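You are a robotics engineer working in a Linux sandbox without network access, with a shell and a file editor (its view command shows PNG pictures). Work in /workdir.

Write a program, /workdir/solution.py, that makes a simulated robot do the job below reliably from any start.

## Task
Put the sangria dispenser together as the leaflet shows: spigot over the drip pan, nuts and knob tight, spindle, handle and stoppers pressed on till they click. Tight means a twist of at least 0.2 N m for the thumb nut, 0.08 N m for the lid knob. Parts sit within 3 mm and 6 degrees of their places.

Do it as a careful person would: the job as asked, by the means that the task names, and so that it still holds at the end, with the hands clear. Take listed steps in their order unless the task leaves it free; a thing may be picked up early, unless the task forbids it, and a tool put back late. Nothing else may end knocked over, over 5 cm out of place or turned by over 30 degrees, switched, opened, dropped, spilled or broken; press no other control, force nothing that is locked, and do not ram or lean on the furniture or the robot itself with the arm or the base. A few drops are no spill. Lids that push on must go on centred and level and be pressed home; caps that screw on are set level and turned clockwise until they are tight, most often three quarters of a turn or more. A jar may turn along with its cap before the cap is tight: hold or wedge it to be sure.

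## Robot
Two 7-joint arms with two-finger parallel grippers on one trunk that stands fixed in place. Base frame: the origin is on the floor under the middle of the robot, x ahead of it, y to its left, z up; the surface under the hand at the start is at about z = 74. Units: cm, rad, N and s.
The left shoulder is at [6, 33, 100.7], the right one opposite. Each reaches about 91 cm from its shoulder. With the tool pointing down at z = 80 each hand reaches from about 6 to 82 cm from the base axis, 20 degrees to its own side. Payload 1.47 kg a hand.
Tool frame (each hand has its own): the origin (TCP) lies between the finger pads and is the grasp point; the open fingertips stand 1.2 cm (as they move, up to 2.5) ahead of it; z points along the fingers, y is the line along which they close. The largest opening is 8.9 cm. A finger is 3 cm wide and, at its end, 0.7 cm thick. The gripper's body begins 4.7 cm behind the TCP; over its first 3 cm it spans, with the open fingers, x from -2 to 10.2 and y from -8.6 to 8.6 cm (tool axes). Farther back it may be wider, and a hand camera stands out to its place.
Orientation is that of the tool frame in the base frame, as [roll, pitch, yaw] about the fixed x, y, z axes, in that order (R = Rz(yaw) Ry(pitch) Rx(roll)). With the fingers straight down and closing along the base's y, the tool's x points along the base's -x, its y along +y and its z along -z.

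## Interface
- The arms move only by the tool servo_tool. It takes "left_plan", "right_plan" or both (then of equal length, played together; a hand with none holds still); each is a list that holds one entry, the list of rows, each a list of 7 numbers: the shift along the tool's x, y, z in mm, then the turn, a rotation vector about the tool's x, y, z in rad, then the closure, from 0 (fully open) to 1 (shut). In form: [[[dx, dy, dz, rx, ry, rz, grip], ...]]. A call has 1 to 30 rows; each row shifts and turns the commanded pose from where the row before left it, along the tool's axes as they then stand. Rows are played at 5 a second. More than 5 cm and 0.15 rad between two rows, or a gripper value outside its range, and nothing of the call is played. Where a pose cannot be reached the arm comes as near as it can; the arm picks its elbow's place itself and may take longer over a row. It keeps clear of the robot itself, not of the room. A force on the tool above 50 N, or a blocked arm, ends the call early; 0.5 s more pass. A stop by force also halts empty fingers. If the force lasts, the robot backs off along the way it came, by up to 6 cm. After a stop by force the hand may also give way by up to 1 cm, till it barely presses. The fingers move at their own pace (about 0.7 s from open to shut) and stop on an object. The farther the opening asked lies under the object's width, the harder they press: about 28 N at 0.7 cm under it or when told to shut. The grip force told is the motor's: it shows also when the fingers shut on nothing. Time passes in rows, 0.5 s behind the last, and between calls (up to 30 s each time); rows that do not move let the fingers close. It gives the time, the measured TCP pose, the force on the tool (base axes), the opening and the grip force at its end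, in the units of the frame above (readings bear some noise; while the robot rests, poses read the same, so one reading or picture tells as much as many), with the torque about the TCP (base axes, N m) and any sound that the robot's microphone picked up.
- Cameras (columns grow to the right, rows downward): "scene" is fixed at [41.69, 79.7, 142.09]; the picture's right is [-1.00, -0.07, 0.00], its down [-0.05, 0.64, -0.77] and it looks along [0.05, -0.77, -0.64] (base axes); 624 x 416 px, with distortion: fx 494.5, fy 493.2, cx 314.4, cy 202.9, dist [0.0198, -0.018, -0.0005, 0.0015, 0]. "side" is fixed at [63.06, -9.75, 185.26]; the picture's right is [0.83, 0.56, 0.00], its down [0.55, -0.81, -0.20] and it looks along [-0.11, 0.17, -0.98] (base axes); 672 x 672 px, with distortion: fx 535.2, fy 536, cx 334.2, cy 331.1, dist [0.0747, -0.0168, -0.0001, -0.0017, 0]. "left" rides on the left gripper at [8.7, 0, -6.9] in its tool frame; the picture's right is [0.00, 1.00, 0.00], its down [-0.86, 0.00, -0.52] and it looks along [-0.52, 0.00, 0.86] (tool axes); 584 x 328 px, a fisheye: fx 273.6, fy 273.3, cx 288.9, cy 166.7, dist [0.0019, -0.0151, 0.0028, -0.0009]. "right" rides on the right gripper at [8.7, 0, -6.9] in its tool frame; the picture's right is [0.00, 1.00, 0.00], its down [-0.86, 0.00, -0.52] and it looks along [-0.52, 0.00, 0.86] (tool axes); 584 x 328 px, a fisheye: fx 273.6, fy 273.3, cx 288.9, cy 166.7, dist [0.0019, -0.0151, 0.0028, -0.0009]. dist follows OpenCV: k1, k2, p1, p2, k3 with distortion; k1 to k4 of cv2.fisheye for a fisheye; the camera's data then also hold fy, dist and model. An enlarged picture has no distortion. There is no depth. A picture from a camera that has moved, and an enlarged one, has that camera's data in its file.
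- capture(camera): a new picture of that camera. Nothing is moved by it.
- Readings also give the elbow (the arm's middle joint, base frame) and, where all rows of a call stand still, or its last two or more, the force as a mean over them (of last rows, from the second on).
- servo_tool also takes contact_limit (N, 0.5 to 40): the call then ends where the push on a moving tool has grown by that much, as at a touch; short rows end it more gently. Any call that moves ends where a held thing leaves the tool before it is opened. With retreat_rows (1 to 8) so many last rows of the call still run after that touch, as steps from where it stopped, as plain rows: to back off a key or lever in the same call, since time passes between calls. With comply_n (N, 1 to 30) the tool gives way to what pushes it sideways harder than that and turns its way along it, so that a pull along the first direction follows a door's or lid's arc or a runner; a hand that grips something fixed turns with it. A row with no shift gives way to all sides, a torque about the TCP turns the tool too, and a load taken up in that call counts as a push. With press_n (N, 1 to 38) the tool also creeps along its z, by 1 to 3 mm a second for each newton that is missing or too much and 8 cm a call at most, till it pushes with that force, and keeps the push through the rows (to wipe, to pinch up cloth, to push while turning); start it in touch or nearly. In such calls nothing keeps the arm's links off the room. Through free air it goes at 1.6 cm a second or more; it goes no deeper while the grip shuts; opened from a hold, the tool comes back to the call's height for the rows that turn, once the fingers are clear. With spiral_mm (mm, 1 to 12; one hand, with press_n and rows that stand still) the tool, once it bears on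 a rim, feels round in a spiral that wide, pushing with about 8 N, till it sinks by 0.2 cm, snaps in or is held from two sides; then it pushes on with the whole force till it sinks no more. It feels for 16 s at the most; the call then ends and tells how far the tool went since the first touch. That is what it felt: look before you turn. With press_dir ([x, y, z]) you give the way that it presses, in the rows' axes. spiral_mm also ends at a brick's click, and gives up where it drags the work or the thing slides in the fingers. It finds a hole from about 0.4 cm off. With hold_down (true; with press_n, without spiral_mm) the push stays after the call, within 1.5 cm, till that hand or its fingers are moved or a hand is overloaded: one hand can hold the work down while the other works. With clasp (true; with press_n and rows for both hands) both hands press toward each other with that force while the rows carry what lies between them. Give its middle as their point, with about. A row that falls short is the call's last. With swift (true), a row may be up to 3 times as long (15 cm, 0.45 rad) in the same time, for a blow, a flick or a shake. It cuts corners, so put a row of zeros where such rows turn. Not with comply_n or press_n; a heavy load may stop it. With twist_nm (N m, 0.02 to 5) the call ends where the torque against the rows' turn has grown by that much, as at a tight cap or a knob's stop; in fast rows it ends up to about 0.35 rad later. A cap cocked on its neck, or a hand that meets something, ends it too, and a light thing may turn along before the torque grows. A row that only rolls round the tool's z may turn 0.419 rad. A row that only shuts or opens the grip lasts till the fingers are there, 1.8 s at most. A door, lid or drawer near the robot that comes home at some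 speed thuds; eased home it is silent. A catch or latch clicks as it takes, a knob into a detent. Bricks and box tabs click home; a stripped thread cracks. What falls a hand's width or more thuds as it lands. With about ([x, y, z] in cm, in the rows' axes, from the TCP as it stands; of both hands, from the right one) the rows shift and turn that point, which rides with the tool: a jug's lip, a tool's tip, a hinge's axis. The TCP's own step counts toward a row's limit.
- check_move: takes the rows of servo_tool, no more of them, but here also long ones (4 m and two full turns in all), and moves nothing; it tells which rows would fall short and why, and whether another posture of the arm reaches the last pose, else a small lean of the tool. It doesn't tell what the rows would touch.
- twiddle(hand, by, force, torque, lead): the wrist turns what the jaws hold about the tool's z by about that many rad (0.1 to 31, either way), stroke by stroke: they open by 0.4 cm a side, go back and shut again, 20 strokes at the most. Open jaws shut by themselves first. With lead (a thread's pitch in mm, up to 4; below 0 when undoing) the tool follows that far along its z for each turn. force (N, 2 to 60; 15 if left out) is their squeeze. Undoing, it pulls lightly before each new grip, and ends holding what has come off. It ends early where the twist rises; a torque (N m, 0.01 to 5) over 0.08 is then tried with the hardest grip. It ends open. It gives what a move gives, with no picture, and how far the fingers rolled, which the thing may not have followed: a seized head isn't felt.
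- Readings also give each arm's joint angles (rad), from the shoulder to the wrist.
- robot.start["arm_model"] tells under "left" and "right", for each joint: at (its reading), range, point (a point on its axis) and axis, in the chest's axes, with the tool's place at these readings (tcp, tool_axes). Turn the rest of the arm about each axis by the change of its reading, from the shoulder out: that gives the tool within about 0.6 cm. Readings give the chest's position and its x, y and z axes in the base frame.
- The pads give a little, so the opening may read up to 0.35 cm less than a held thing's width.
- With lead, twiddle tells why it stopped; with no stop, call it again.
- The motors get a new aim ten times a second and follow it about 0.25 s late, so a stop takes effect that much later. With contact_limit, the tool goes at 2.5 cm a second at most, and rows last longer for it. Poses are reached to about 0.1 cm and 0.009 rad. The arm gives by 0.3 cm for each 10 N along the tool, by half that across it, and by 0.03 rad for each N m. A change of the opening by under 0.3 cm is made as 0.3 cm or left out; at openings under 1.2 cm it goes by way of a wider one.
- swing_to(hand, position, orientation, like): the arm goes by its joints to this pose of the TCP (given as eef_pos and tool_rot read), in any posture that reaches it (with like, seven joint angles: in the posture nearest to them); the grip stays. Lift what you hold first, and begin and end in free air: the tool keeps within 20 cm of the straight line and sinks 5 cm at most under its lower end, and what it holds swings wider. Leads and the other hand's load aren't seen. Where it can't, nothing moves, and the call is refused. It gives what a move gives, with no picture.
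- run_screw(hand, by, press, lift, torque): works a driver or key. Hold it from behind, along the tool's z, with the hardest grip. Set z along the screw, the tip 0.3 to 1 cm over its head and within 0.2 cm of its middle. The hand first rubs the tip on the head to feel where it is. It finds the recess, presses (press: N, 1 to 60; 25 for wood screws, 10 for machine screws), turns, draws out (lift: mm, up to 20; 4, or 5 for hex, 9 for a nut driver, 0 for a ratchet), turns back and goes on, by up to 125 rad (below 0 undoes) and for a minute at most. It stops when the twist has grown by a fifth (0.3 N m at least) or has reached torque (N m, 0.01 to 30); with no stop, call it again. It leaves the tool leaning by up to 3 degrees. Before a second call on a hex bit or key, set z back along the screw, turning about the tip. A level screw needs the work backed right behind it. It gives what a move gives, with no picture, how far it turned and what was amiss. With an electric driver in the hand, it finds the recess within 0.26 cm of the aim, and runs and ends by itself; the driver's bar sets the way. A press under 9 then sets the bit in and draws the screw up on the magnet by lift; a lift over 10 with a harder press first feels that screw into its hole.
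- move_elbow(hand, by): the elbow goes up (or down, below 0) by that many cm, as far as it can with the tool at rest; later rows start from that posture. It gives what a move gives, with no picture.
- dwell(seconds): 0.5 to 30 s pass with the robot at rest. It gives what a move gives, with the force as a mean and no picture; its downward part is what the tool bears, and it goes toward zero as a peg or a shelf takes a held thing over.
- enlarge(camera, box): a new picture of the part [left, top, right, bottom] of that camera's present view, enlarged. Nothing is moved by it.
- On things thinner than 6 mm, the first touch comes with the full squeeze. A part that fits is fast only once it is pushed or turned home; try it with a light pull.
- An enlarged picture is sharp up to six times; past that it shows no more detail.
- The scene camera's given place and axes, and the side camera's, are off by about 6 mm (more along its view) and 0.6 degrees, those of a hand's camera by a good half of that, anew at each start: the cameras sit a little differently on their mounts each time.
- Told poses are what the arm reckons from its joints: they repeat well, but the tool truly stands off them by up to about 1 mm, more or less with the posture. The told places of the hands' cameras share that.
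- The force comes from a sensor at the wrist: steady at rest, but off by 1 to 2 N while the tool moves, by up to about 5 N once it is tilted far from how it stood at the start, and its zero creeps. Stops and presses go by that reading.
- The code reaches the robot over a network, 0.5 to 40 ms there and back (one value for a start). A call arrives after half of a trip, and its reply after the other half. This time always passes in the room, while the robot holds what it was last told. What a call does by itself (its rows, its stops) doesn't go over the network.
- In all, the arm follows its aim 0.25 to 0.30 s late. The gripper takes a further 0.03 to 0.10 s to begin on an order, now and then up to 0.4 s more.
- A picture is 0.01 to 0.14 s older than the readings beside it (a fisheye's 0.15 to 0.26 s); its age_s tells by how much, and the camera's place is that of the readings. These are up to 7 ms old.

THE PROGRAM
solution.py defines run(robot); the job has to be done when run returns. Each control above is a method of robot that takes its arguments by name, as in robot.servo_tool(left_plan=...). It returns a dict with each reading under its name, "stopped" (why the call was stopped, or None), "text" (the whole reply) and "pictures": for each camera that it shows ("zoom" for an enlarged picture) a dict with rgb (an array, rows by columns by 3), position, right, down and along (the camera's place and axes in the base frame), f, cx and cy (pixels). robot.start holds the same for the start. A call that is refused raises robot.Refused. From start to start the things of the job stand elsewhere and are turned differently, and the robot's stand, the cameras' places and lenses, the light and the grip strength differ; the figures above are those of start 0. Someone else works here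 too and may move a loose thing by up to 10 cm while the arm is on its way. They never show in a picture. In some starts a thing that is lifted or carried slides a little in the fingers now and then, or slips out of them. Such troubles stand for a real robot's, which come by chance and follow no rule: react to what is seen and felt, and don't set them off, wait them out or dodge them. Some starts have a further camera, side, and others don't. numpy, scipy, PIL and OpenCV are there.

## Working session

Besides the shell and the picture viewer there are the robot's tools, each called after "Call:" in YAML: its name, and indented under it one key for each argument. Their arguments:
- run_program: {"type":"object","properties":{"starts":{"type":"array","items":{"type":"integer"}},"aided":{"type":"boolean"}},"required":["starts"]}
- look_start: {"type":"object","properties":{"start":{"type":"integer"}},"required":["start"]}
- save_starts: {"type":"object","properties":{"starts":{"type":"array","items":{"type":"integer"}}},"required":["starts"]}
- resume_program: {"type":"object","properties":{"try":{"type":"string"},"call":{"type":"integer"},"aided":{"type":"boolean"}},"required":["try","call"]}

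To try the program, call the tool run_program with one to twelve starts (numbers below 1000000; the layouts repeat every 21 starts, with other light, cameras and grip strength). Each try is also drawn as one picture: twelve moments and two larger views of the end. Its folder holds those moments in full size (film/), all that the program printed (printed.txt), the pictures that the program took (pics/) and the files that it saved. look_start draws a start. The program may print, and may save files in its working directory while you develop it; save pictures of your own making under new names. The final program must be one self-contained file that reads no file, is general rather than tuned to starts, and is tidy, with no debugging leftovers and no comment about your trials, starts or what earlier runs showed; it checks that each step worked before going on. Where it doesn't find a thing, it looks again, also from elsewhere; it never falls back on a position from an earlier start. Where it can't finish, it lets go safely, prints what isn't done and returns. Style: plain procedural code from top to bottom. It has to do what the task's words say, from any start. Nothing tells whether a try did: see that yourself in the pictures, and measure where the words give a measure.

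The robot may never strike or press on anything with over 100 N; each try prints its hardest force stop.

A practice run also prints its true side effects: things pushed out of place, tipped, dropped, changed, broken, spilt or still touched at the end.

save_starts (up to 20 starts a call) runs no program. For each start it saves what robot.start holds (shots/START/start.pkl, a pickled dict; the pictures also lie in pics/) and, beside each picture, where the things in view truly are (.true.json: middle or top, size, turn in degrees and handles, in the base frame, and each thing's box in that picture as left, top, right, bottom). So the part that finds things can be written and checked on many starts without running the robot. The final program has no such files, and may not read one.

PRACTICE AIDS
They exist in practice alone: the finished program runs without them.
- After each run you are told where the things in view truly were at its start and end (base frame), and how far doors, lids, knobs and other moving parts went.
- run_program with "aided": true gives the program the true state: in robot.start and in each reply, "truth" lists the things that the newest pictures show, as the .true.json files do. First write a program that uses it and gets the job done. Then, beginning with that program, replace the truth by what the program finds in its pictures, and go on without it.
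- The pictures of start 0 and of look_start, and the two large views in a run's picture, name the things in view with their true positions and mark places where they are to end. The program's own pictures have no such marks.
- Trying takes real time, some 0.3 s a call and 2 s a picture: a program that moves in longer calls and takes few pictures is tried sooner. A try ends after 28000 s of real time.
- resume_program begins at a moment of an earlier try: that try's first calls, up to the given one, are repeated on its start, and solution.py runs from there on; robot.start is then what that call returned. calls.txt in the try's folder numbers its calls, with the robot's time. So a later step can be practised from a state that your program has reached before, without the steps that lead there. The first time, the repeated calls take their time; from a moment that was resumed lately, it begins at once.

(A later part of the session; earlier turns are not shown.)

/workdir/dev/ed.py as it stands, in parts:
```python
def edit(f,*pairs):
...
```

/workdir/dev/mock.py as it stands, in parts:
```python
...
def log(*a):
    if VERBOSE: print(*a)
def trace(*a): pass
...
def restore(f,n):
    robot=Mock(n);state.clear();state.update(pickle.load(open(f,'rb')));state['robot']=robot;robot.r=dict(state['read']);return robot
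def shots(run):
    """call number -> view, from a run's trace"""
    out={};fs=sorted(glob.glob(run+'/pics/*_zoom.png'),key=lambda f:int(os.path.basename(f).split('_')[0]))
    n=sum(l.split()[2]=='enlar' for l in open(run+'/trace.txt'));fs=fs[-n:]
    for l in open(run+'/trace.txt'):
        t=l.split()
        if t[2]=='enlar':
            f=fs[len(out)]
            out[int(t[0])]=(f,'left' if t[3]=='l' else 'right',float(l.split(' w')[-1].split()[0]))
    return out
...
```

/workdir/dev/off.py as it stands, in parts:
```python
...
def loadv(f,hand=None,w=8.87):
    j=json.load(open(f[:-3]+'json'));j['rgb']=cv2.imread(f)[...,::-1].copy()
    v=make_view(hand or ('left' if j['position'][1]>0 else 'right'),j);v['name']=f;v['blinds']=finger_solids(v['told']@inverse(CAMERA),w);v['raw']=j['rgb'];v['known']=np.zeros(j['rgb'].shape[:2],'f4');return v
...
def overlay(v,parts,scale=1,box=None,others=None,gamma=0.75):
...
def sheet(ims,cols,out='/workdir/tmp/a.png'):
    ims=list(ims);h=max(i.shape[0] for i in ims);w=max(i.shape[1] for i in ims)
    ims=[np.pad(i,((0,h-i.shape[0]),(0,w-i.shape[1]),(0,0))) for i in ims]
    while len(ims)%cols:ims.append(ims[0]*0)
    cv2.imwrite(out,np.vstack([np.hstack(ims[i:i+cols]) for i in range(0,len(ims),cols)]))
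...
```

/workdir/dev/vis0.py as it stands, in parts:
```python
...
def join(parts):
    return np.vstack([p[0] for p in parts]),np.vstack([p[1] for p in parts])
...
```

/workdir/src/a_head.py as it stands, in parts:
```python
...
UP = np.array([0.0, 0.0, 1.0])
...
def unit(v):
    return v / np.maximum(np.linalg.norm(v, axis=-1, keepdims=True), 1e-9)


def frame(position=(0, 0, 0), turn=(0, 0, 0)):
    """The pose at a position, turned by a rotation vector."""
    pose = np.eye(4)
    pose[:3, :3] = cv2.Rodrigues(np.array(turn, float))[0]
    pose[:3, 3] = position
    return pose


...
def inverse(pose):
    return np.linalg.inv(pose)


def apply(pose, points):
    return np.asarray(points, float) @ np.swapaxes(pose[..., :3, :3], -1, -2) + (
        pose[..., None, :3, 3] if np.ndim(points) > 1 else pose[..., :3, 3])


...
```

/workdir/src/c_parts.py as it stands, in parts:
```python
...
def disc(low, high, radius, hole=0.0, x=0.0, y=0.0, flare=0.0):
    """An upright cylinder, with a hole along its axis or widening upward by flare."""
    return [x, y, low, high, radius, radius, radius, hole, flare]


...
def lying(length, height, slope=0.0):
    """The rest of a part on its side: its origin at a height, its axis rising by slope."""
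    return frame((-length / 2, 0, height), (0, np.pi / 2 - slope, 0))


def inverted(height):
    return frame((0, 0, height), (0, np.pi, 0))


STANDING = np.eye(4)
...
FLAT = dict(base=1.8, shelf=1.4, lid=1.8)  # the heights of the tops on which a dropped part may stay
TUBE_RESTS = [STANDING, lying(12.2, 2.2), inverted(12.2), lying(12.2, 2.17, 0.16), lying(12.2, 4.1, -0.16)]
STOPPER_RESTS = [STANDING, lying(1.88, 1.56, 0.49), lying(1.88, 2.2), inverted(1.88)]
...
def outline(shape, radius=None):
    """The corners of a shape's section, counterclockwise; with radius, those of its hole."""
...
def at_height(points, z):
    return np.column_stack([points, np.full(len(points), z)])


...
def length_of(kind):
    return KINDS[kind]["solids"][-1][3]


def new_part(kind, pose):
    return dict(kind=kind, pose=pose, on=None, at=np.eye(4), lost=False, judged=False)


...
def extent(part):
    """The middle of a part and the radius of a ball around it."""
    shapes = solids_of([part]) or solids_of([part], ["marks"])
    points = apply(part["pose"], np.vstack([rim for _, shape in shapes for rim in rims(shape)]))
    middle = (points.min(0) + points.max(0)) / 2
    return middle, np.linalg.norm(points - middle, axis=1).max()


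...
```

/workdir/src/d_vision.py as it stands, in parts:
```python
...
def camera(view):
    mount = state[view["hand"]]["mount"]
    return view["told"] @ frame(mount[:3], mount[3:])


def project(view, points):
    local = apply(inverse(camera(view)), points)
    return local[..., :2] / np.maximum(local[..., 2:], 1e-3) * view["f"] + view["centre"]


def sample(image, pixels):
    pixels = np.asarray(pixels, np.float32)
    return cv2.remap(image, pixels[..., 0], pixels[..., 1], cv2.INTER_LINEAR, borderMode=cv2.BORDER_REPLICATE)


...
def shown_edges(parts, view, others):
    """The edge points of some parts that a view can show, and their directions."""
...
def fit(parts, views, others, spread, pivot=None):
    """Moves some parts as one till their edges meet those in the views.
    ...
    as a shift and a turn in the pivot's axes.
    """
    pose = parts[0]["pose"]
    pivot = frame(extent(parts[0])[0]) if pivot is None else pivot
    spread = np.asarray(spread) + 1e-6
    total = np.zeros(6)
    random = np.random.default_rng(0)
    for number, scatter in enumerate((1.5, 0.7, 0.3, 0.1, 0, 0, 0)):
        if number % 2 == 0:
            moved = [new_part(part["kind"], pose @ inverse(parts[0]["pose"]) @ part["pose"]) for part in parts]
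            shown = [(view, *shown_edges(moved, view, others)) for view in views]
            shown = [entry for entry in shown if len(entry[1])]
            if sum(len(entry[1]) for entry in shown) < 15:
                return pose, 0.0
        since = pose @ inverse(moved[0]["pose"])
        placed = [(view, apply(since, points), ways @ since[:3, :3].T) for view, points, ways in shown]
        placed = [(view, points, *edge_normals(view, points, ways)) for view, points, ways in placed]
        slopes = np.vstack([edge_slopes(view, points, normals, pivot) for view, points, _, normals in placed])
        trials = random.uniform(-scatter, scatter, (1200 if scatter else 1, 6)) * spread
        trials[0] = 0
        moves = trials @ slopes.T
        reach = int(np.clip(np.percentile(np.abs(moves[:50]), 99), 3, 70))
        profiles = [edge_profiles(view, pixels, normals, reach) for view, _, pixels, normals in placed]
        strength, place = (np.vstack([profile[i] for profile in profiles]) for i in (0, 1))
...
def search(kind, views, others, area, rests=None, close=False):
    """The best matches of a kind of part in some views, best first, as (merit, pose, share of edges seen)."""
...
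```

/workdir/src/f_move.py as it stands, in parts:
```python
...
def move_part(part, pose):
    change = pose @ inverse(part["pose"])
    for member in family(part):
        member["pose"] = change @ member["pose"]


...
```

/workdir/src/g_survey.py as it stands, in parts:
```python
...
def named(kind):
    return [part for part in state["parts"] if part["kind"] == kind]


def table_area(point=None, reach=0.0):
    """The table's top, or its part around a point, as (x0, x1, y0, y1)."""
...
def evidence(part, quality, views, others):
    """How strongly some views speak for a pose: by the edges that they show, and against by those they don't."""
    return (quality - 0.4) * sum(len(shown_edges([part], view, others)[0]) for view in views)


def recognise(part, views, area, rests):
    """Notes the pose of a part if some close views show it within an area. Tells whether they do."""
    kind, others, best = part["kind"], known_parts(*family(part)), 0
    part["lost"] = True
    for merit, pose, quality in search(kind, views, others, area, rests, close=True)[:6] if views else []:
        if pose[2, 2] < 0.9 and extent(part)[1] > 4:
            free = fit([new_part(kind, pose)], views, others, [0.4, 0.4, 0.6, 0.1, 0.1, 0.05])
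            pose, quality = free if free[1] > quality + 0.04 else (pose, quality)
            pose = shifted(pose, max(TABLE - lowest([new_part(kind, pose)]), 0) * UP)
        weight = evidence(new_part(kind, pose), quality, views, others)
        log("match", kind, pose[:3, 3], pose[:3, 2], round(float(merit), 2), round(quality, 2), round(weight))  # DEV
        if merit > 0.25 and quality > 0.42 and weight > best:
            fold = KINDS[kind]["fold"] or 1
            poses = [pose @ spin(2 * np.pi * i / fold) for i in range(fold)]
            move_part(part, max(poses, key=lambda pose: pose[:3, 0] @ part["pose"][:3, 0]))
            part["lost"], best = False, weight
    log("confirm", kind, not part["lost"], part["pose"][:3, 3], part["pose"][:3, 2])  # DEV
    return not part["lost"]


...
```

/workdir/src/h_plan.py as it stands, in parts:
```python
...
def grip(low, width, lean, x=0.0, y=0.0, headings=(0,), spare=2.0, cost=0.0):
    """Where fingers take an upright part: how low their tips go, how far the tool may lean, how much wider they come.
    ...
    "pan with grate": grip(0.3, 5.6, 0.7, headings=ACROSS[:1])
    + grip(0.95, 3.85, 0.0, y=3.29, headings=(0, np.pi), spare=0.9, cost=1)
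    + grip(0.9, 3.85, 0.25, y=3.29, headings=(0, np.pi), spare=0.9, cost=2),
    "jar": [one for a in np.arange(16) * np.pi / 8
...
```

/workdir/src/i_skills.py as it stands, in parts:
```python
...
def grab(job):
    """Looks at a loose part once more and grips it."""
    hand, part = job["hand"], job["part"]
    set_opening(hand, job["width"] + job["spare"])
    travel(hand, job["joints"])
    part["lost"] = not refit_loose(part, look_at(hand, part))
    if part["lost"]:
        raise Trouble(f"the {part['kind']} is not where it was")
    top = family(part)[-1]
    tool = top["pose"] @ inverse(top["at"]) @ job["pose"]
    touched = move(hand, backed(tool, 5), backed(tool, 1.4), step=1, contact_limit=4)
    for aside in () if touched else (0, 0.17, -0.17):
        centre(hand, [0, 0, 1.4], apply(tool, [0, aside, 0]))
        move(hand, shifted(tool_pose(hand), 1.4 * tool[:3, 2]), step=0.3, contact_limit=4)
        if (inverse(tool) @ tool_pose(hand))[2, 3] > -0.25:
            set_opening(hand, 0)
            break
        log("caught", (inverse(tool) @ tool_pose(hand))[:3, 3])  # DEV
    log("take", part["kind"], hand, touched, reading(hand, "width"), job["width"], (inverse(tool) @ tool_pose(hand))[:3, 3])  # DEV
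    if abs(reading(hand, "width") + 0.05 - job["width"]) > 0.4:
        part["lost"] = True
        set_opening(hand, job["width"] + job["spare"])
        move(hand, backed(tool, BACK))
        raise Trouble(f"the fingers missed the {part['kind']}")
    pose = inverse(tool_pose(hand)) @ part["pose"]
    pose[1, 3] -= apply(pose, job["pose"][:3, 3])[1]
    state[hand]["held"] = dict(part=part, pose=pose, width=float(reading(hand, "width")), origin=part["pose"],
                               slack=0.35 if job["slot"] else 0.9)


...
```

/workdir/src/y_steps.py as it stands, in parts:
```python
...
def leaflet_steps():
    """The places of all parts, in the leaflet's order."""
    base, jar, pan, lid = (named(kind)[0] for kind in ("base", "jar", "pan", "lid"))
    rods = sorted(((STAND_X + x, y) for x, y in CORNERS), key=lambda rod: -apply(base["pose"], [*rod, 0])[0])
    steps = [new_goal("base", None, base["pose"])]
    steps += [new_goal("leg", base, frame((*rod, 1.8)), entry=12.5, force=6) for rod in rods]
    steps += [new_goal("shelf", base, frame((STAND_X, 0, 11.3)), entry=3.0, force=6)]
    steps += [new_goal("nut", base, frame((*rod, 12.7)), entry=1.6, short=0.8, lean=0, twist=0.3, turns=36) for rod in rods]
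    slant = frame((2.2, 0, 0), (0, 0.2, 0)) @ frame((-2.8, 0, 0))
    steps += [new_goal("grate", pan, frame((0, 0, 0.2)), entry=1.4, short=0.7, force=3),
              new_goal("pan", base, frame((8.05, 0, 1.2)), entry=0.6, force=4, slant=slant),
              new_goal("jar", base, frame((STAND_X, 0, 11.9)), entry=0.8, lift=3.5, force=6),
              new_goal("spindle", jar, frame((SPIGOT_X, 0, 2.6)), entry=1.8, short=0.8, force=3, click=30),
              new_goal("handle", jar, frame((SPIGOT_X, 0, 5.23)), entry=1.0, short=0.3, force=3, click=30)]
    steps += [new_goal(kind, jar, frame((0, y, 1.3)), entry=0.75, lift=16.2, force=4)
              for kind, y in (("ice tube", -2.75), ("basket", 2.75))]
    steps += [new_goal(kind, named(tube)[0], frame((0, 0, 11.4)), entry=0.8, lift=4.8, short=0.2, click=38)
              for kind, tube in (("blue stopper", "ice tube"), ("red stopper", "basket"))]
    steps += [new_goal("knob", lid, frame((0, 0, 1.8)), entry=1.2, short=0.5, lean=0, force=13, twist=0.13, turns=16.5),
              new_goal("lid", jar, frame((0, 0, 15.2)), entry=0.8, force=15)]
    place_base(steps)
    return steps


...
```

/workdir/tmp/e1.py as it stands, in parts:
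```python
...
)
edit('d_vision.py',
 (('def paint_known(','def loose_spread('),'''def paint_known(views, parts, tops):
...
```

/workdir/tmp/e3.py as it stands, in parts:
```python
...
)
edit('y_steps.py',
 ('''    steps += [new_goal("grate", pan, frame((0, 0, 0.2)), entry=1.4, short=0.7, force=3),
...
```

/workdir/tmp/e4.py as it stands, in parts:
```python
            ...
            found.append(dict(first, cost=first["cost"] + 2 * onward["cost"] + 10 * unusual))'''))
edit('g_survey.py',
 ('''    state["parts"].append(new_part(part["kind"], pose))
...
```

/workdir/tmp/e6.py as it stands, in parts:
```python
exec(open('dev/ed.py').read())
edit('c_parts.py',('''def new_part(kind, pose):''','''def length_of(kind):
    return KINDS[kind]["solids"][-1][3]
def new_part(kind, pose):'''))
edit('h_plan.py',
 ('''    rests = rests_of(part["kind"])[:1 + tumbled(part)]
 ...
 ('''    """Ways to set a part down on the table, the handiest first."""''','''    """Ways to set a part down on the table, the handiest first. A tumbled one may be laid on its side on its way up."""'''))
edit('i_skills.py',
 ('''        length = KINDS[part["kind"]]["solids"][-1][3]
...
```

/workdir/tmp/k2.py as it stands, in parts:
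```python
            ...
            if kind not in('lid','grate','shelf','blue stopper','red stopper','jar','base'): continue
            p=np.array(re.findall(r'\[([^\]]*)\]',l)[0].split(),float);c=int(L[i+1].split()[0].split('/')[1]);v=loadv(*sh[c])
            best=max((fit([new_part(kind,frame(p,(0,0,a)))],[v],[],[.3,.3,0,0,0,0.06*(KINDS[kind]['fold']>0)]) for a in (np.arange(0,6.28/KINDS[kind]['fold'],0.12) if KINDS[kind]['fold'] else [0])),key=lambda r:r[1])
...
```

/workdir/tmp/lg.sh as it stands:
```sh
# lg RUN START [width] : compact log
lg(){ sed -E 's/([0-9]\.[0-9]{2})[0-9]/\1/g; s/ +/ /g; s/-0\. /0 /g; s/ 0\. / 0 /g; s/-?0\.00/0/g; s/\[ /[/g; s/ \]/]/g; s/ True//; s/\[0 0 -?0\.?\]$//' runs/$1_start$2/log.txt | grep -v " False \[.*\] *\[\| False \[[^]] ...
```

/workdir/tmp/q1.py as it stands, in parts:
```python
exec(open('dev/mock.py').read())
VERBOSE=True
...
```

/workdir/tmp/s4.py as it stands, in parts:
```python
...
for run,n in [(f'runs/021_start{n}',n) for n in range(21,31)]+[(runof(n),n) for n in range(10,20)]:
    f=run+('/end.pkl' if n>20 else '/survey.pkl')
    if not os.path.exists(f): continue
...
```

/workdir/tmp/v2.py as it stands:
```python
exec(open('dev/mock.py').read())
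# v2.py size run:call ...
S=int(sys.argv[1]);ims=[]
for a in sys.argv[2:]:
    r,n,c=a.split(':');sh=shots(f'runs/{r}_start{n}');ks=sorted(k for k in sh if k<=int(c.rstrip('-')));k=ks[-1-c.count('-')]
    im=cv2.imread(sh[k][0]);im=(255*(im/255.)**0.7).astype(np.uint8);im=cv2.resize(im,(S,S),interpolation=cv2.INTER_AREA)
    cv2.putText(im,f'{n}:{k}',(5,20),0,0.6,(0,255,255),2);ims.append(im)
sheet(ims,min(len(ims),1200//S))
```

```bash
cd /workdir && grep -h "TRUE drip grate" runs/024_start40/log.txt | head -2; cat > tmp/q2.py <<'EOF'
exec(open('dev/mock.py').read())
import re
def vec(s): return np.array([float(x) for x in s.replace(',',' ').split()])
for run in sorted(glob.glob('runs/024_start*')+glob.glob('runs/023_start*')):
    tr={int(l.split()[0]):l for l in open(run+'/trace.txt')}
    out=[];c=[]
    for l in open(run+'/log.txt'):
        if 'JOB pan -> base' in l: pan=vec(re.findall(r'\[([^\]]*)\]',l)[0]);c=[];on=True
        elif 'JOB' in l: on=False
        elif ' caught ' in l and on: c.append(vec(re.findall(r'\[([^\]]*)\]',l)[0])[1])
        elif 'take pan' in l and on:
            k=int(l.split()[0].split('/')[1]);t=tr[k-1];m=re.findall(r'[et]\[([^\]]*)\]',t);p,r=vec(m[0]),vec(m[1]);R=Rotation.from_euler('xyz',r).as_matrix()
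            s=np.sign((p-pan)@R[:,1]);m2=vec(re.findall(r'[et]\[([^\]]*)\]',tr[k])[0]);y=vec(re.findall(r'\[([^\]]*)\]',l)[0]);before=y[1]-(m2-p)@R[:,1]
            ok=float(l.split()[5])<4.3
            out.append(f"{l.split()[3][0]}{'+' if s>0 else '-'} miss{np.round(np.array(c)*s,2).tolist()} {'ok %.2f z%.2f'%(before*s,y[2]) if ok else 'FAIL'}")
    if out:print(run[5:],' | '.join(out))
EOF
python tmp/q2.py; . tmp/lg.sh;  lg 024 34 150 | grep -v "refit \|slid\|match\|search" | sed -E "s/\[4.4, 4.4, 12.2\] //; s/'foot_top_z.*//" | grep -v "TRUE thumb" | head -70
```

```text
145/102 TRUE drip grate [47.1, 0.6, 76.5] [9.2, 4.8, 1.6] {'yaw': -90.0, 'tilt': 0, 'foot_top_z': [75.7, 77.3]}
230/167 TRUE drip grate [47.0, 0.7, 76.5] [9.2, 4.8, 1.6] {'yaw': 90.0, 'tilt': 0, 'foot_top_z': [75.7, 77.3]}
023_start31 l- miss[] ok -0.02 z-0.10
023_start34 l- miss[] ok -0.05 z-0.19
023_start37 l- miss[0.02] ok -0.18 z-0.14 | l- miss[0.1] ok -0.17 z-0.03
023_start38 r+ miss[-0.04, 0.15] ok -0.11 z-0.14
023_start39 r+ miss[] ok 0.03 z-0.11
023_start40 l- miss[] ok 0.06 z-0.15
024_start37 l+ miss[0.01] ok 0.20 z-0.29 | l- miss[-0.02] ok -0.25 z-0.28
024_start38 r+ miss[] ok -0.02 z-0.30 | r+ miss[0.03, 0.15] ok -0.11 z-0.28 | r+ miss[-0.03, 0.2, -0.14] FAIL | r+ miss[0.01, 0.13, -0.18] FAIL | r+ miss[0.0, 0.2, -0.2] FAIL | r+ miss[0.01, 0.18] ok -0.15 z-0.26
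024_start39 r+ miss[0.01] ok 0.12 z-0.22 | l- miss[] ok -0.04 z-0.31 | l- miss[] ok -0.11 z-0.29
024_start40 l+ miss[] ok -0.00 z-0.25 | l- miss[-0.01, -0.26] ok 0.15 z-0.22 | l- miss[-0.04, -0.31] ok 0.14 z-0.25
0/0 TUMBLE ice tube li
0/0 JOB ice tube -> None right cost 1.46 tilt 0 lean 0.60 [67.44 -23.28 74.] [70.12 -15.81 76.2]
25/11 take ice tube right False 4.39 4.40 [-0.03 -0.02 0]
[0.11 0.03 -0.17]
51/31 confirm ice tube [69.90 -15.68 76.2] [0 -1. 0]
51/31 TRUE ice tube [69.8, -21.9, 76.2] {'yaw': 0.0, 'tilt': 90, 
51/31 JOB ice tube -> None right cost 2.92 tilt 0 lean 0.45 [69.90 -15.68 76.2] [70.12 -21.91 86.2]
82/39 take ice tube right False 4.28 4.40 [0 -0.02 -0.01]
[0.01 0.01 0.33]
109/60 confirm ice tube [70.11 -21.79 86.21] [0 0 -1.]
109/60 TRUE ice tube [70.0, -21.9, 80.1] {'yaw': -43.0, 'tilt': 180, 
109/60 RIGHTING ice tube [0 0 -1.]
109/60 JOB ice tube -> None right cost 12.95 tilt 0 lean 0.84 [70.11 -21.79 86.21] [68.12 -28.01 76.2]
134/67 take ice tube right False 4.32 4.40 [-0.07 -0.03 -0.07]
[0.06 -0.07 0.16]
162/89 confirm ice tube [68.16 -15.95 76.2] [0 -1. 0]
162/89 JOB ice tube -> None right cost 1.58 tilt 0 lean 0.75 [68.16 -15.95 76.2] [46.12 2.08 74.]
197/98 take ice tube right False 4.32 4.40 [-0.04 0.01 0]
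[0.01 0.01 -0.07]
226/119 confirm ice tube [46.12 2.15 86.20] [0 0 -1.]
226/119 JOB ice tube -> None right cost 12.94 tilt 0 lean 0.84 [46.12 2.15 86.20] [68.12 -28.01 76.2]
254/127 take ice tube right False 4.32 4.40 [-0.03 0 -0.05]
[0.04 0 0.19]
283/150 confirm ice tube [68.38 -28.10 76.17] [0 1. 0]
283/150 JOB ice tube -> None right cost 1.97 tilt 0 lean 0.45 [68.38 -28.10 76.17] [68.12 -21.91 74.]
323/161 take ice tube right False 4.24 4.40 [0.01 -0.03 0]
[0.04 0.02 -0.05]
357/184 confirm ice tube [68.35 -21.73 86.20] [0 0 -1.]
357/184 JOB ice tube -> None right cost 12.94 tilt 0 lean 0.85 [68.35 -21.73 86.20] [68.12 -28.01 76.2]
381/191 take ice tube right False 4.39 4.40 [0.02 0.02 -0.03]
[0.04 0.03 -0.19]
407/210 confirm ice tube [68.33 -28.39 76.26] [0 1. 0]
407/210 JOB ice tube -> None right cost 1.93 tilt 0 lean 0.45 [68.33 -28.39 76.26] [68.12 -21.91 74.]
444/218 take ice tube right False 4.37 4.40 [-0.05 -0.01 -0.02]
[0.05 -0.03 -0.05]
475/240 confirm ice tube [68.28 -21.86 86.20] [0 0 -1.]
475/240 JOB ice tube -> None right cost 12.94 tilt 0 lean 0.85 [68.28 -21.86 86.20] [68.12 -28.01 76.2]
500/248 take ice tube right False 4.32 4.40 [-0.05 0.03 -0.11]
[0.07 -0.02 0.50]
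526/268 confirm ice tube [68.18 -16.03 76.2] [0 -1. 0]
526/268 JOB ice tube -> None right cost 1.58 tilt 0 lean 0.75 [68.18 -16.03 76.2] [46.12 2.08 74.]
561/278 take ice tube right False 4.32 4.40 
[0.06 0.05 0]
591/299 confirm ice tube [46.04 2.12 86.20] [0 0 -1.]
591/299 TRUE ice tube [46.0, 2.1, 80.1] {'yaw': 4.0, 'tilt': 180, 
591/299 TUMBLE handle i
591/299 JOB handle -> None right cost 2.83 tilt 0 lean 0.45 [55.51 -28.29 74.88] [70.12 -21.91 77.65]
614/308 take handle right False 1.8 1.95 [-0.01 -0.03 -0.05]
638/327 confirm handle [70.29 -21.78 77.65] [0 0 -1.]
638/327 RIGHTING handle [0 0 -1.]
638/327 JOB handle -> None right cost 3.10 tilt 0 lean 1.00 [70.29 -21.78 77.65] [52.12 -17.73 74.88]
651/334 take handle right False 2.08 1.95 [-0.05 0.04 -0.01]
654/336 swing refused right [0.13 0.40 0.03 1.97 1.80 0.51 -2.22] [0.13 0.35 0 2.20 0.97 0.76 0.91]
[0.02 -0.04 0.51]
679/356 confirm handle [52.31 -17.97 74.88] [-0.03 0.99 0.05]
679/356 TUMBLE RESULT handle [52.31 -17.97 74.88] [-0.03 0.99 0.05]
679/356 TUMBLE basket l
679/356 JOB basket -> None right cost 2.37 tilt 0 lean 1.20 [87.20 -19.80 74.] [74.43 -26.22 76.2]
698/366 take basket right False 4.37 4.40 [0.04 -0.02 0]
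[0.10 0.05 -0.21]
727/389 confirm basket [74.37 -26.38 76.2] [-0.70 0.70 0]
727/389 TRUE fruit basket [69.9, -22.1, 76.2] {'yaw': -135.0, 'tilt': 90, 
727/389 RIGHTING basket [-0.70 0.70 0]
727/389 JOB basket -> None right cost 1.88 tilt 0 lean 0.45 [74.37 -26.38 76.2] [56.12 -29.91 74.]
755/399 take basket right False 4.37 4.40 [-0.07 0 0.01]
[0.07 -0.03 -0.10]
783/421 confirm basket [56.35 -29.96 86.24] [0.01 0 -1.]
783/421 JOB basket -> None right cost 12.93 tilt 0 lean 0.85 [56.35 -29.96 86.24] [68.12 -28.01 76.2]
808/433 take basket right False 4.39 4.40 [-0.04 0.03 0.04]
[0.02 0.02 0.26]
```

```bash
cd /workdir && python tmp/v2.py 290 024:34:162 024:34:162- 024:34:162-- 024:34:226 024:34:283 024:34:283- 024:34:283-- 024:34:357 024:34:357- 024:34:357-- 024:34:727 024:34:727- 024:34:727-- 024:34:783 024:34:783- 024:34:783--; grep -E "^[0-9]+/(162|226|283|357|407|727|783) (match|confirm)" runs/024_start34/log.txt | sed -E 's/([0-9]\.[0-9]{2})[0-9]*/\1/g; s/ +/ /g' | head -0;  grep -E "match (ice|bask)" runs/024_start34/log.txt | sed -E 's/([0-9]\.[0-9]{1})[0-9]*([] ])/\1\2/g; s/ +/ /g; s/match //' | awk '{k=$1; if(c[k]++<3) print}' | head -0; grep -E "match (ice|bask)" runs/024_start34/log.txt | awk '{k=$1; if(c[k]++<3) print}' | sed -E 's/ +/ /g; s/match [a-z ]*//; s/([0-9]\.[0-9]{2})[0-9]*/\1/g' | head -42
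```

```text
51/31 [ 69.90 -15.68 76.2 ] [ 0.00 -1. -0. ] 0.47 0.59 158
51/31 [ 69.95 -27.87 76.2 ] [-0.00 1. 0. ] 0.46 0.56 135
51/31 [ 69.95 -27.87 76.2 ] [-0.00 1. -0. ] 0.45 0.56 135
109/60 [ 70.11 -21.79 86.21 ] [ 0.00 -0.00 -1. ] 0.55 0.55 149
109/60 [ 70.11 -21.82 74. ] [-0. 0. 1.] 0.48 0.43 28
162/89 [ 68.16 -15.95 76.2 ] [-0.00 -1. -0. ] 0.50 0.60 166
162/89 [ 68.14 -28.16 76.2 ] [ 0.00 1. -0. ] 0.49 0.60 163
162/89 [ 68.17 -15.48 76.14] [-0.00 -1. 0.00] 0.43 0.57 143
226/119 [46.12 2.15 86.20] [-0. -0.00 -1. ] 0.60 0.69 276
226/119 [46.12 2.14 74. ] [0. 0. 1.] 0.54 0.56 135
283/150 [ 68.3 -15.89 76.2 ] [ 0.00 -1. 0. ] 0.50 0.59 158
283/150 [ 68.38 -28.10 76.2 ] [-0.00 1. -0. ] 0.48 0.58 151
283/150 [ 68.25 -15.39 76.84] [ 0.01 -0.99 -0.05] 0.42 0.52 102
357/184 [ 68.36 -21.73 74. ] [-0. -0. 1.] 0.69 0.66 219
357/184 [ 68.35 -21.73 86.20] [ 0.00 0.00 -1. ] 0.64 0.65 244
407/210 [ 68.34 -15.69 76.2 ] [ 0. -1. -0.] 0.45 0.53 107
407/210 [ 68.34 -27.87 76.2 ] [0. 1. 0.] 0.44 0.50 84
407/210 [ 68.34 -27.87 76.2 ] [ 0. 1. -0.] 0.43 0.50 84
475/240 [ 68.28 -21.86 86.20] [ 0.00 0.00 -1. ] 0.59 0.64 227
475/240 [ 68.29 -21.83 74. ] [-0. 0. 1.] 0.53 0.50 86
526/268 [ 68.18 -16.03 76.2 ] [-0.00 -1. -0. ] 0.50 0.59 156
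526/268 [ 68.12 -28.24 76.2 ] [ 0.00 1. -0. ] 0.49 0.59 153
526/268 [ 68.07 -15.42 78.1 ] [ 0.00 -0.98 -0.15] 0.42 0.44 31
591/299 [46.04 2.12 86.20] [ 0.00 -0. -1. ] 0.60 0.71 301
591/299 [46.05 2.13 74. ] [-0. 0. 1.] 0.53 0.58 152
727/389 [ 74.37 -26.38 76.2 ] [-0.70 0.70 -0. ] 0.58 0.59 160
727/389 [ 65.72 -17.77 76.2 ] [ 0.70 -0.70 -0. ] 0.56 0.58 153
727/389 [ 65.42 -17.46 76.12] [ 0.70 -0.70 0.00] 0.42 0.54 114
783/421 [ 56.31 -29.96 74. ] [-0. -0. 1.] 0.60 0.54 121
783/421 [ 56.35 -29.96 86.24 ] [ 0.01 0.00 -1. ] 0.60 0.55 142
834/454 [ 68.25 -15.76 76.06] [-0.00 -1. 0.00] 0.52 0.60 168
834/454 [ 68.22 -27.95 76.15] [ 0.00 1. -0.00] 0.50 0.56 129
834/454 [ 68.01 -28.58 78.1 ] [ 0.00 0.98 -0.15] 0.43 0.40 -2
892/484 [ 52.30 -21.96 86.21] [ 0.00 0.00 -1. ] 0.62 0.67 257
892/484 [ 52.24 -21.95 74. ] [-0. -0. 1.] 0.60 0.60 173
944/514 [ 68.13 -15.72 76.14] [ 0.00 -1. 0. ] 0.56 0.68 234
944/514 [ 68.14 -27.92 76.14] [-0.00 1. 0. ] 0.52 0.62 184
944/514 [ 68.12 -15.72 76.06] [ 0.00 -1. -0. ] 0.47 0.68 241
1003/545 [ 52.22 -21.85 86.21] [-0.00 0.00 -1. ] 0.60 0.65 238
1003/545 [ 52.18 -21.83 74. ] [ 0. -0. 1.] 0.58 0.58 150
1056/578 [ 68.24 -27.89 76.15] [0.00 1. 0.00] 0.55 0.62 179
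1056/578 [ 68.30 -15.84 76.2 ] [-0.00 -1. 0. ] 0.55 0.59 156
```

View /workdir/tmp/a.png

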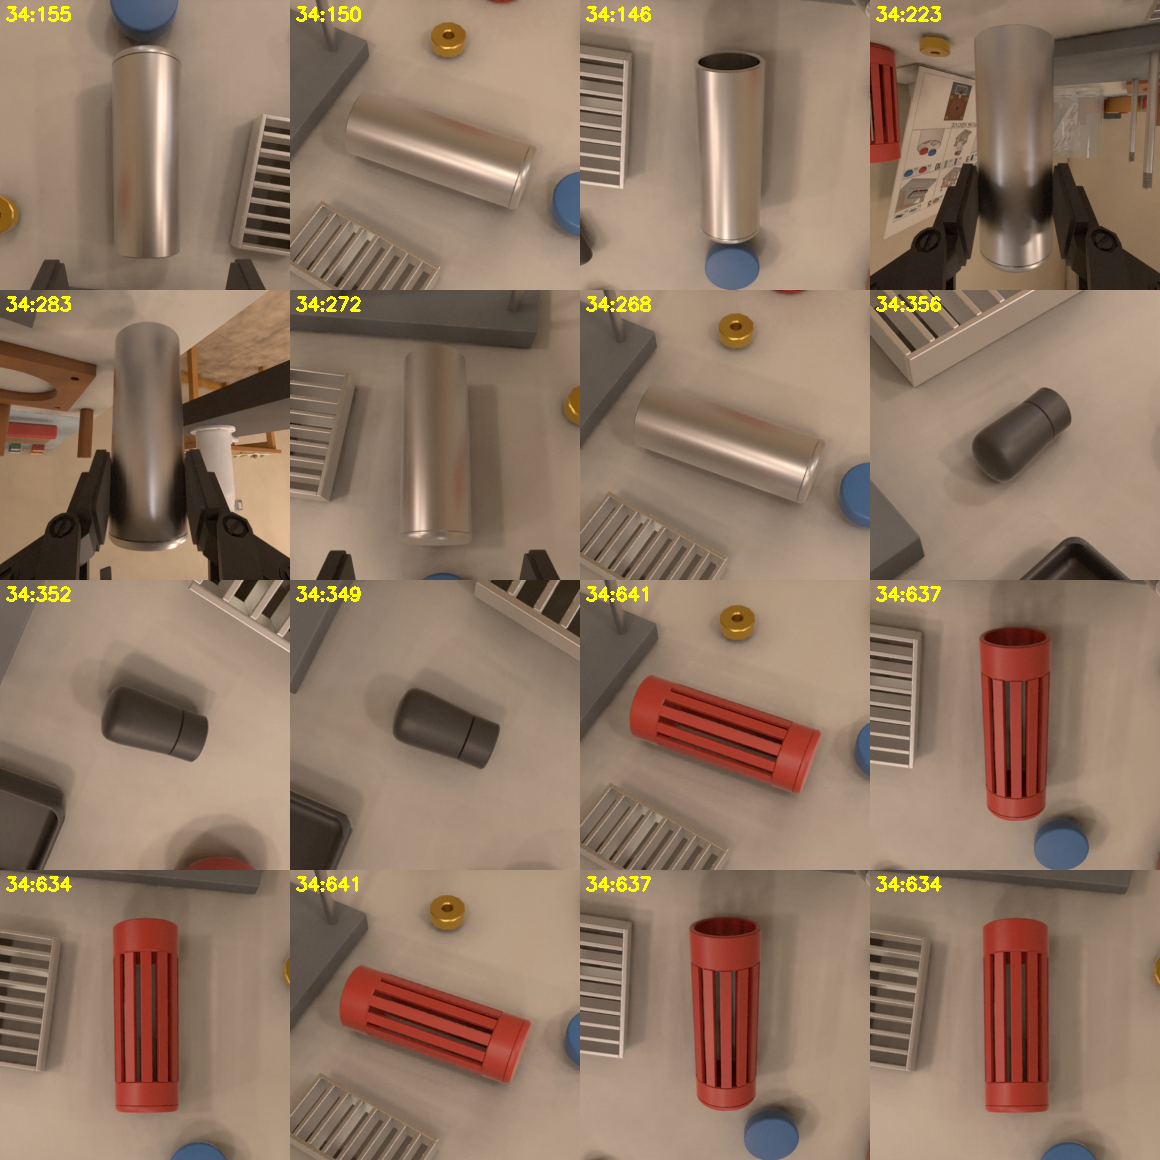

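```bash
cd /workdir && python tmp/v2.py 195 $(for c in 60 119 184 240 299 421 484 545 ; do echo 024:34:$c 024:34:$c- 024:34:$c--; done); grep "confirm\|TRUE fruit" runs/024_start34/log.txt | tail -12 | cut -c1-130
```

```text
679/356 confirm handle True [ 52.312 -17.976  74.88 ] [-0.032  0.998  0.05 ]
727/389 confirm basket True [ 74.378 -26.386  76.2  ] [-0.709  0.706 -0.   ]
727/389 TRUE fruit basket [69.9, -22.1, 76.2] [4.4, 4.4, 12.2] {'yaw': -135.0, 'tilt': 90, 'foot_top_z': [73.2, 79.2]}
783/421 confirm basket True [ 56.35  -29.968  86.24 ] [ 0.017  0.009 -1.   ]
834/454 confirm basket True [ 68.256 -15.765  76.069] [-0.002 -1.     0.008]
892/484 confirm basket True [ 52.309 -21.966  86.212] [ 0.006  0.001 -1.   ]
944/514 confirm basket True [ 68.125 -15.727  76.068] [ 0.002 -1.    -0.   ]
1003/545 confirm basket True [ 52.223 -21.854  86.218] [-0.007  0.004 -1.   ]
1056/578 confirm basket True [ 68.243 -27.895  76.138] [0.005 1.    0.023]
1116/608 confirm basket True [ 56.421 -29.71   86.234] [ 0.012 -0.011 -1.   ]
1166/641 confirm basket True [ 68.085 -15.68   76.137] [ 0.001 -1.     0.013]
1166/641 TRUE fruit basket [68.0, -21.8, 76.2] [4.4, 4.4, 12.2] {'yaw': -180.0, 'tilt': 90, 'foot_top_z': [73.2, 79.2]}
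```

View /workdir/tmp/a.png

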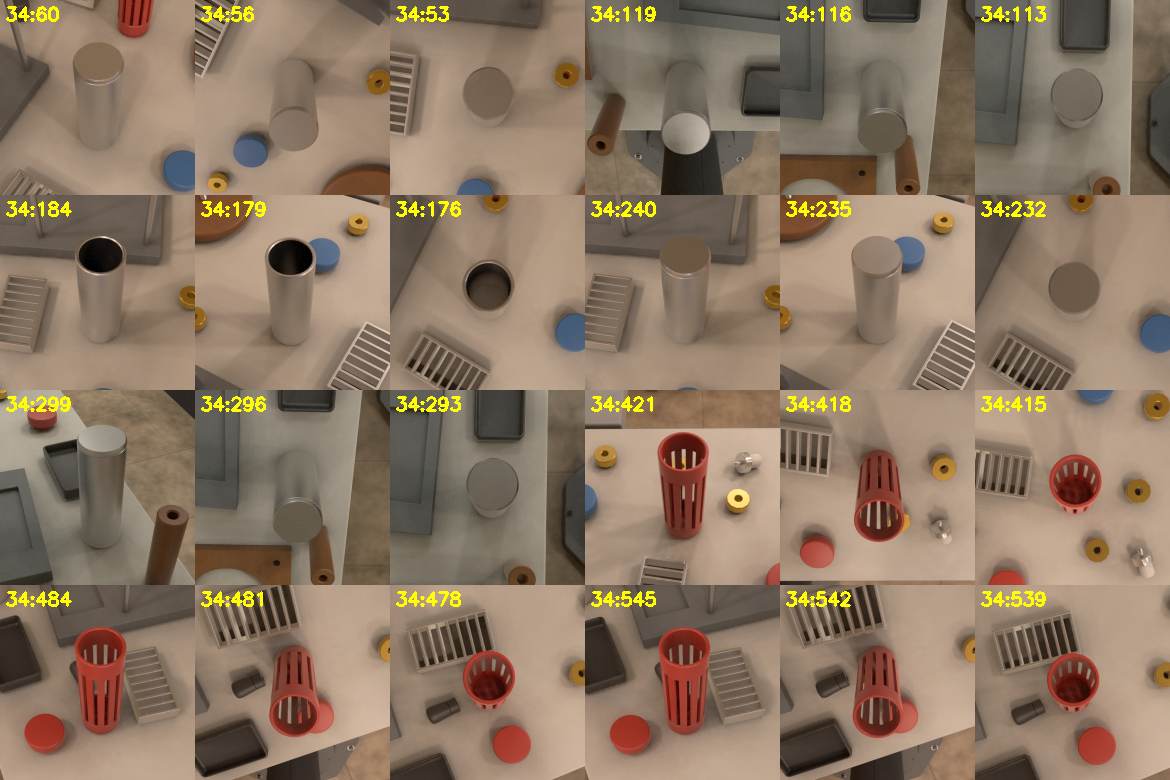

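```bash
cd /workdir && cat > tmp/q3.py <<'EOF'
exec(open('dev/mock.py').read())
import re
def vec(s): return np.array([float(x) for x in s.replace(',',' ').split()])
run='runs/024_start34';restore(run+'/end.pkl',34);sh=shots(run)
ring=np.array([[r*np.cos(a),r*np.sin(a),0] for r in (0.5,1.0,1.5,2.03) for a in np.arange(16)*np.pi/8])
for l in open(run+'/log.txt'):
    if 'confirm ice' in l or 'confirm bask' in l:
        c=int(l.split()[0].split('/')[1]);o,z=[vec(x) for x in re.findall(r'\[([^\]]*)\]',l)];z=unit(z)
        ax=np.cross(UP,z);T=frame(o,unit(ax)*np.arccos(np.clip(z[2],-1,1)) if np.linalg.norm(ax)>1e-6 else (0,np.pi*(z[2]<0),0))
        views=[loadv(*sh[k]) for k in sorted(k for k in sh if k<=c)[-3:]];out=[]
        for v in views:
            for e,name in ((1,'top'),(-1,'bot')):
                P=apply(T,ring+[0,0,12.2*(e>0)]);f=e*z@unit(camera(v)[:3,3]-P.mean(0))
                if f>0.05:
                    s=sample(v['log'],project(v,P)[None])[0].mean(1);out.append(f"{name} {f:.2f}: sd{s.std():.2f} step{np.median(np.abs(s[48:]-s[32:48])):.2f}")
        print(c,l.split()[2],np.round(z,0),' | '.join(out))
EOF
python tmp/q3.py
```

```text
31 ice [ 0. -1. -0.] bot 0.24: sd0.09 step0.06 | top 0.05: sd0.18 step0.13
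60 ice [ 0. -0. -1.] bot 0.99: sd0.05 step0.02 | bot 0.87: sd0.06 step0.03 | bot 0.75: sd0.06 step0.06
89 ice [-0. -1. -0.] bot 0.28: sd0.39 step0.93
119 ice [-0. -0. -1.] bot 0.99: sd0.04 step0.03 | bot 0.87: sd0.03 step0.03 | bot 0.87: sd0.17 step0.06
150 ice [-0.  1. -0.] top 0.28: sd0.38 step0.91
184 ice [ 0.  0. -1.] bot 0.99: sd0.34 step0.82 | bot 0.75: sd0.64 step1.48 | bot 0.75: sd0.52 step1.13
210 ice [-0.  1. -0.] top 0.29: sd0.13 step0.03
240 ice [ 0.  0. -1.] bot 0.99: sd0.05 step0.04 | bot 0.75: sd0.06 step0.03 | bot 0.75: sd0.13 step0.05
268 ice [-0. -1. -0.] bot 0.28: sd0.39 step0.94
299 ice [ 0. -0. -1.] bot 0.99: sd0.04 step0.04 | bot 0.87: sd0.05 step0.04 | bot 0.54: sd0.09 step0.05
389 basket [-1.  1. -0.] bot 0.13: sd0.05 step0.06 | top 0.26: sd0.18 step0.34
421 basket [ 0.  0. -1.] bot 0.99: sd0.35 step0.48 | bot 0.86: sd0.39 step0.55 | bot 0.74: sd0.45 step0.67
454 basket [-0. -1.  0.] bot 0.27: sd0.07 step0.02 | top 0.06: sd0.15 step0.08
484 basket [ 0.  0. -1.] bot 0.99: sd0.32 step0.36 | bot 0.87: sd0.34 step0.56 | bot 0.76: sd0.27 step0.35
514 basket [ 0. -1. -0.] bot 0.27: sd0.09 step0.04 | top 0.05: sd0.16 step0.15
545 basket [-0.  0. -1.] bot 0.99: sd0.33 step0.35 | bot 0.87: sd0.32 step0.54 | bot 0.75: sd0.28 step0.35
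578 basket [0. 1. 0.] top 0.30: sd0.08 step0.07
608 basket [ 0. -0. -1.] bot 0.99: sd0.02 step0.01 | bot 0.86: sd0.06 step0.09 | bot 0.76: sd0.17 step0.22
641 basket [ 0. -1.  0.] bot 0.26: sd0.19 step0.45 | top 0.07: sd0.08 step0.06
```

```bash
cd /workdir && cat > tmp/e7.py <<'EOF'
exec(open('dev/ed.py').read())
edit('c_parts.py',('''[STANDING, lying(12.2, 2.2), inverted(12.2), lying(12.2, 2.17, 0.16), lying(12.2, 4.1, -0.16)]''','''[STANDING, lying(12.2, 2.2), lying(12.2, 2.17, 0.16)]'''))
edit('d_vision.py',
 (('''        if number % 2 == 0:
            moved =''','''        since = pose'''),'''        if number % 2 == 0:
            anew = [new_part(part["kind"], pose @ inverse(parts[0]["pose"]) @ part["pose"]) for part in parts]
            visible = [(view, *shown_edges(anew, view, others)) for view in views]
            if sum(len(entry[1]) for entry in visible) >= 15:
                moved, shown = anew, [entry for entry in visible if len(entry[1])]
            elif number == 0:
                return pose, 0.0
'''))
edit('g_survey.py',
 ('''def recognise(part''','''def mouth_up(part, views):
    """Whether the top of a tube is its open end. The other end is a plain disc, with no step inside its rim."""
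    votes = 0.0
    for view in views:
        for end in (1, -1):
            rings = apply(part["pose"], [at_height(outline(disc(0, 0, radius)), length_of(part["kind"]) * (end > 0))
                                         for radius in (1.5, 2.03)])
            facing = end * part["pose"][:3, 2] @ unit(camera(view)[:3, 3] - rings[0, 0])
            step = np.median(np.abs(np.diff(sample(view["log"], project(view, rings)).mean(2), axis=0)))
            votes += end * facing * (facing > 0.15) * np.clip(step / 0.2 - 1, -1, 1)
    return votes >= 0


def recognise(part'''),
 ('''    log("confirm", kind,''','''    if not part["lost"] and kind in ("ice tube", "basket") and len(rests) > 1 and not mouth_up(part, views):
        move_part(part, part["pose"] @ inverted(length_of(kind)))
    log("confirm", kind,'''),
 ('''* sum(len(shown_edges([part], view, others)[0]) for view in views)''',
  '''* sum(len(shown_edges([part], view, others)[0])
                                 * np.linalg.norm((camera(view) - part["pose"])[:3, 3]) for view in views)'''),
 ('round(quality, 2), round(weight))','round(quality, 2), round(weight / 25))'))
edit('y_steps.py',
 ('frame((0, 0, 0.2)), entry=1.4, short=0.7','frame((0, 0, 0.4)), entry=1.2, short=0.5'),
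 ('frame((8.05, 0, 1.2)), entry=0.6,','frame((8.05, 0, 1.3)), entry=0.5,'))
edit('h_plan.py',('grip(0.95, 3.85, 0.0,','grip(1.15, 3.85, 0.0,'),('grip(0.9, 3.85, 0.25,','grip(1.1, 3.85, 0.25,'))
edit('i_skills.py',('''    for aside in () if touched else (0, 0.17, -0.17):''','''    for aside in () if touched else 0.11 * np.array([0, 1, -1, 2, -2, 3, -3])[:7 if job["slot"] else 5]:'''))
EOF
python tmp/e7.py; cat > tmp/q4.py <<'EOF'
exec(open('dev/mock.py').read())
import re
def vec(s): return np.array([float(x) for x in s.replace(',',' ').split()])
run='runs/024_start38';restore(run+'/end.pkl',38);sh=shots(run)
pan,grate=named('pan')[0],named('grate')[0];pan['on']=None;ims=[]
for c,xy in ((92,(42.79,-14.31)),(148,(41.58,-18.31)),(214,(41.62,-18.30)),(244,(41.9,-18.3))):
    k=max(k for k in sh if k<=c);v=loadv(*sh[k])
    f=search('pan',[v],[],table_area(np.array(xy),2));pan['pose']=f[0][1];grate['pose']=pan['pose']@frame((0,0,0.4));grate['on']=pan
    p,q=fit([pan,grate],[v],[],[.3,.3,0,0,0,.05]);move_part(pan,p);g,q2=fit([grate],[v],[pan],[.2,.2,0,0,0,.03]);print(k,q,q2,(inverse(p)@g)[:3,3]);grate['pose']=g
    m=project(v,extent(pan)[0][None])[0].astype(int);h=170;m=np.clip(m,h,583-h)
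    ims.append(overlay(v,[pan,grate],1.7,[m[0]-h,m[1]-h,m[0]+h,m[1]+h]))
sheet(ims,2)
EOF
python tmp/q4.py
```

```text
86 0.7206982352992525 0.8072356127206795 [0.024 0.001 0.4  ]
143 0.6172629292561103 0.6498559799560703 [ 0.005 -0.002  0.4  ]
209 0.6044254572088524 0.6677408214540664 [-0.085  0.001  0.4  ]
244 0.6586304198906102 0.7009059811076886 [-0.001  0.003  0.4  ]
```

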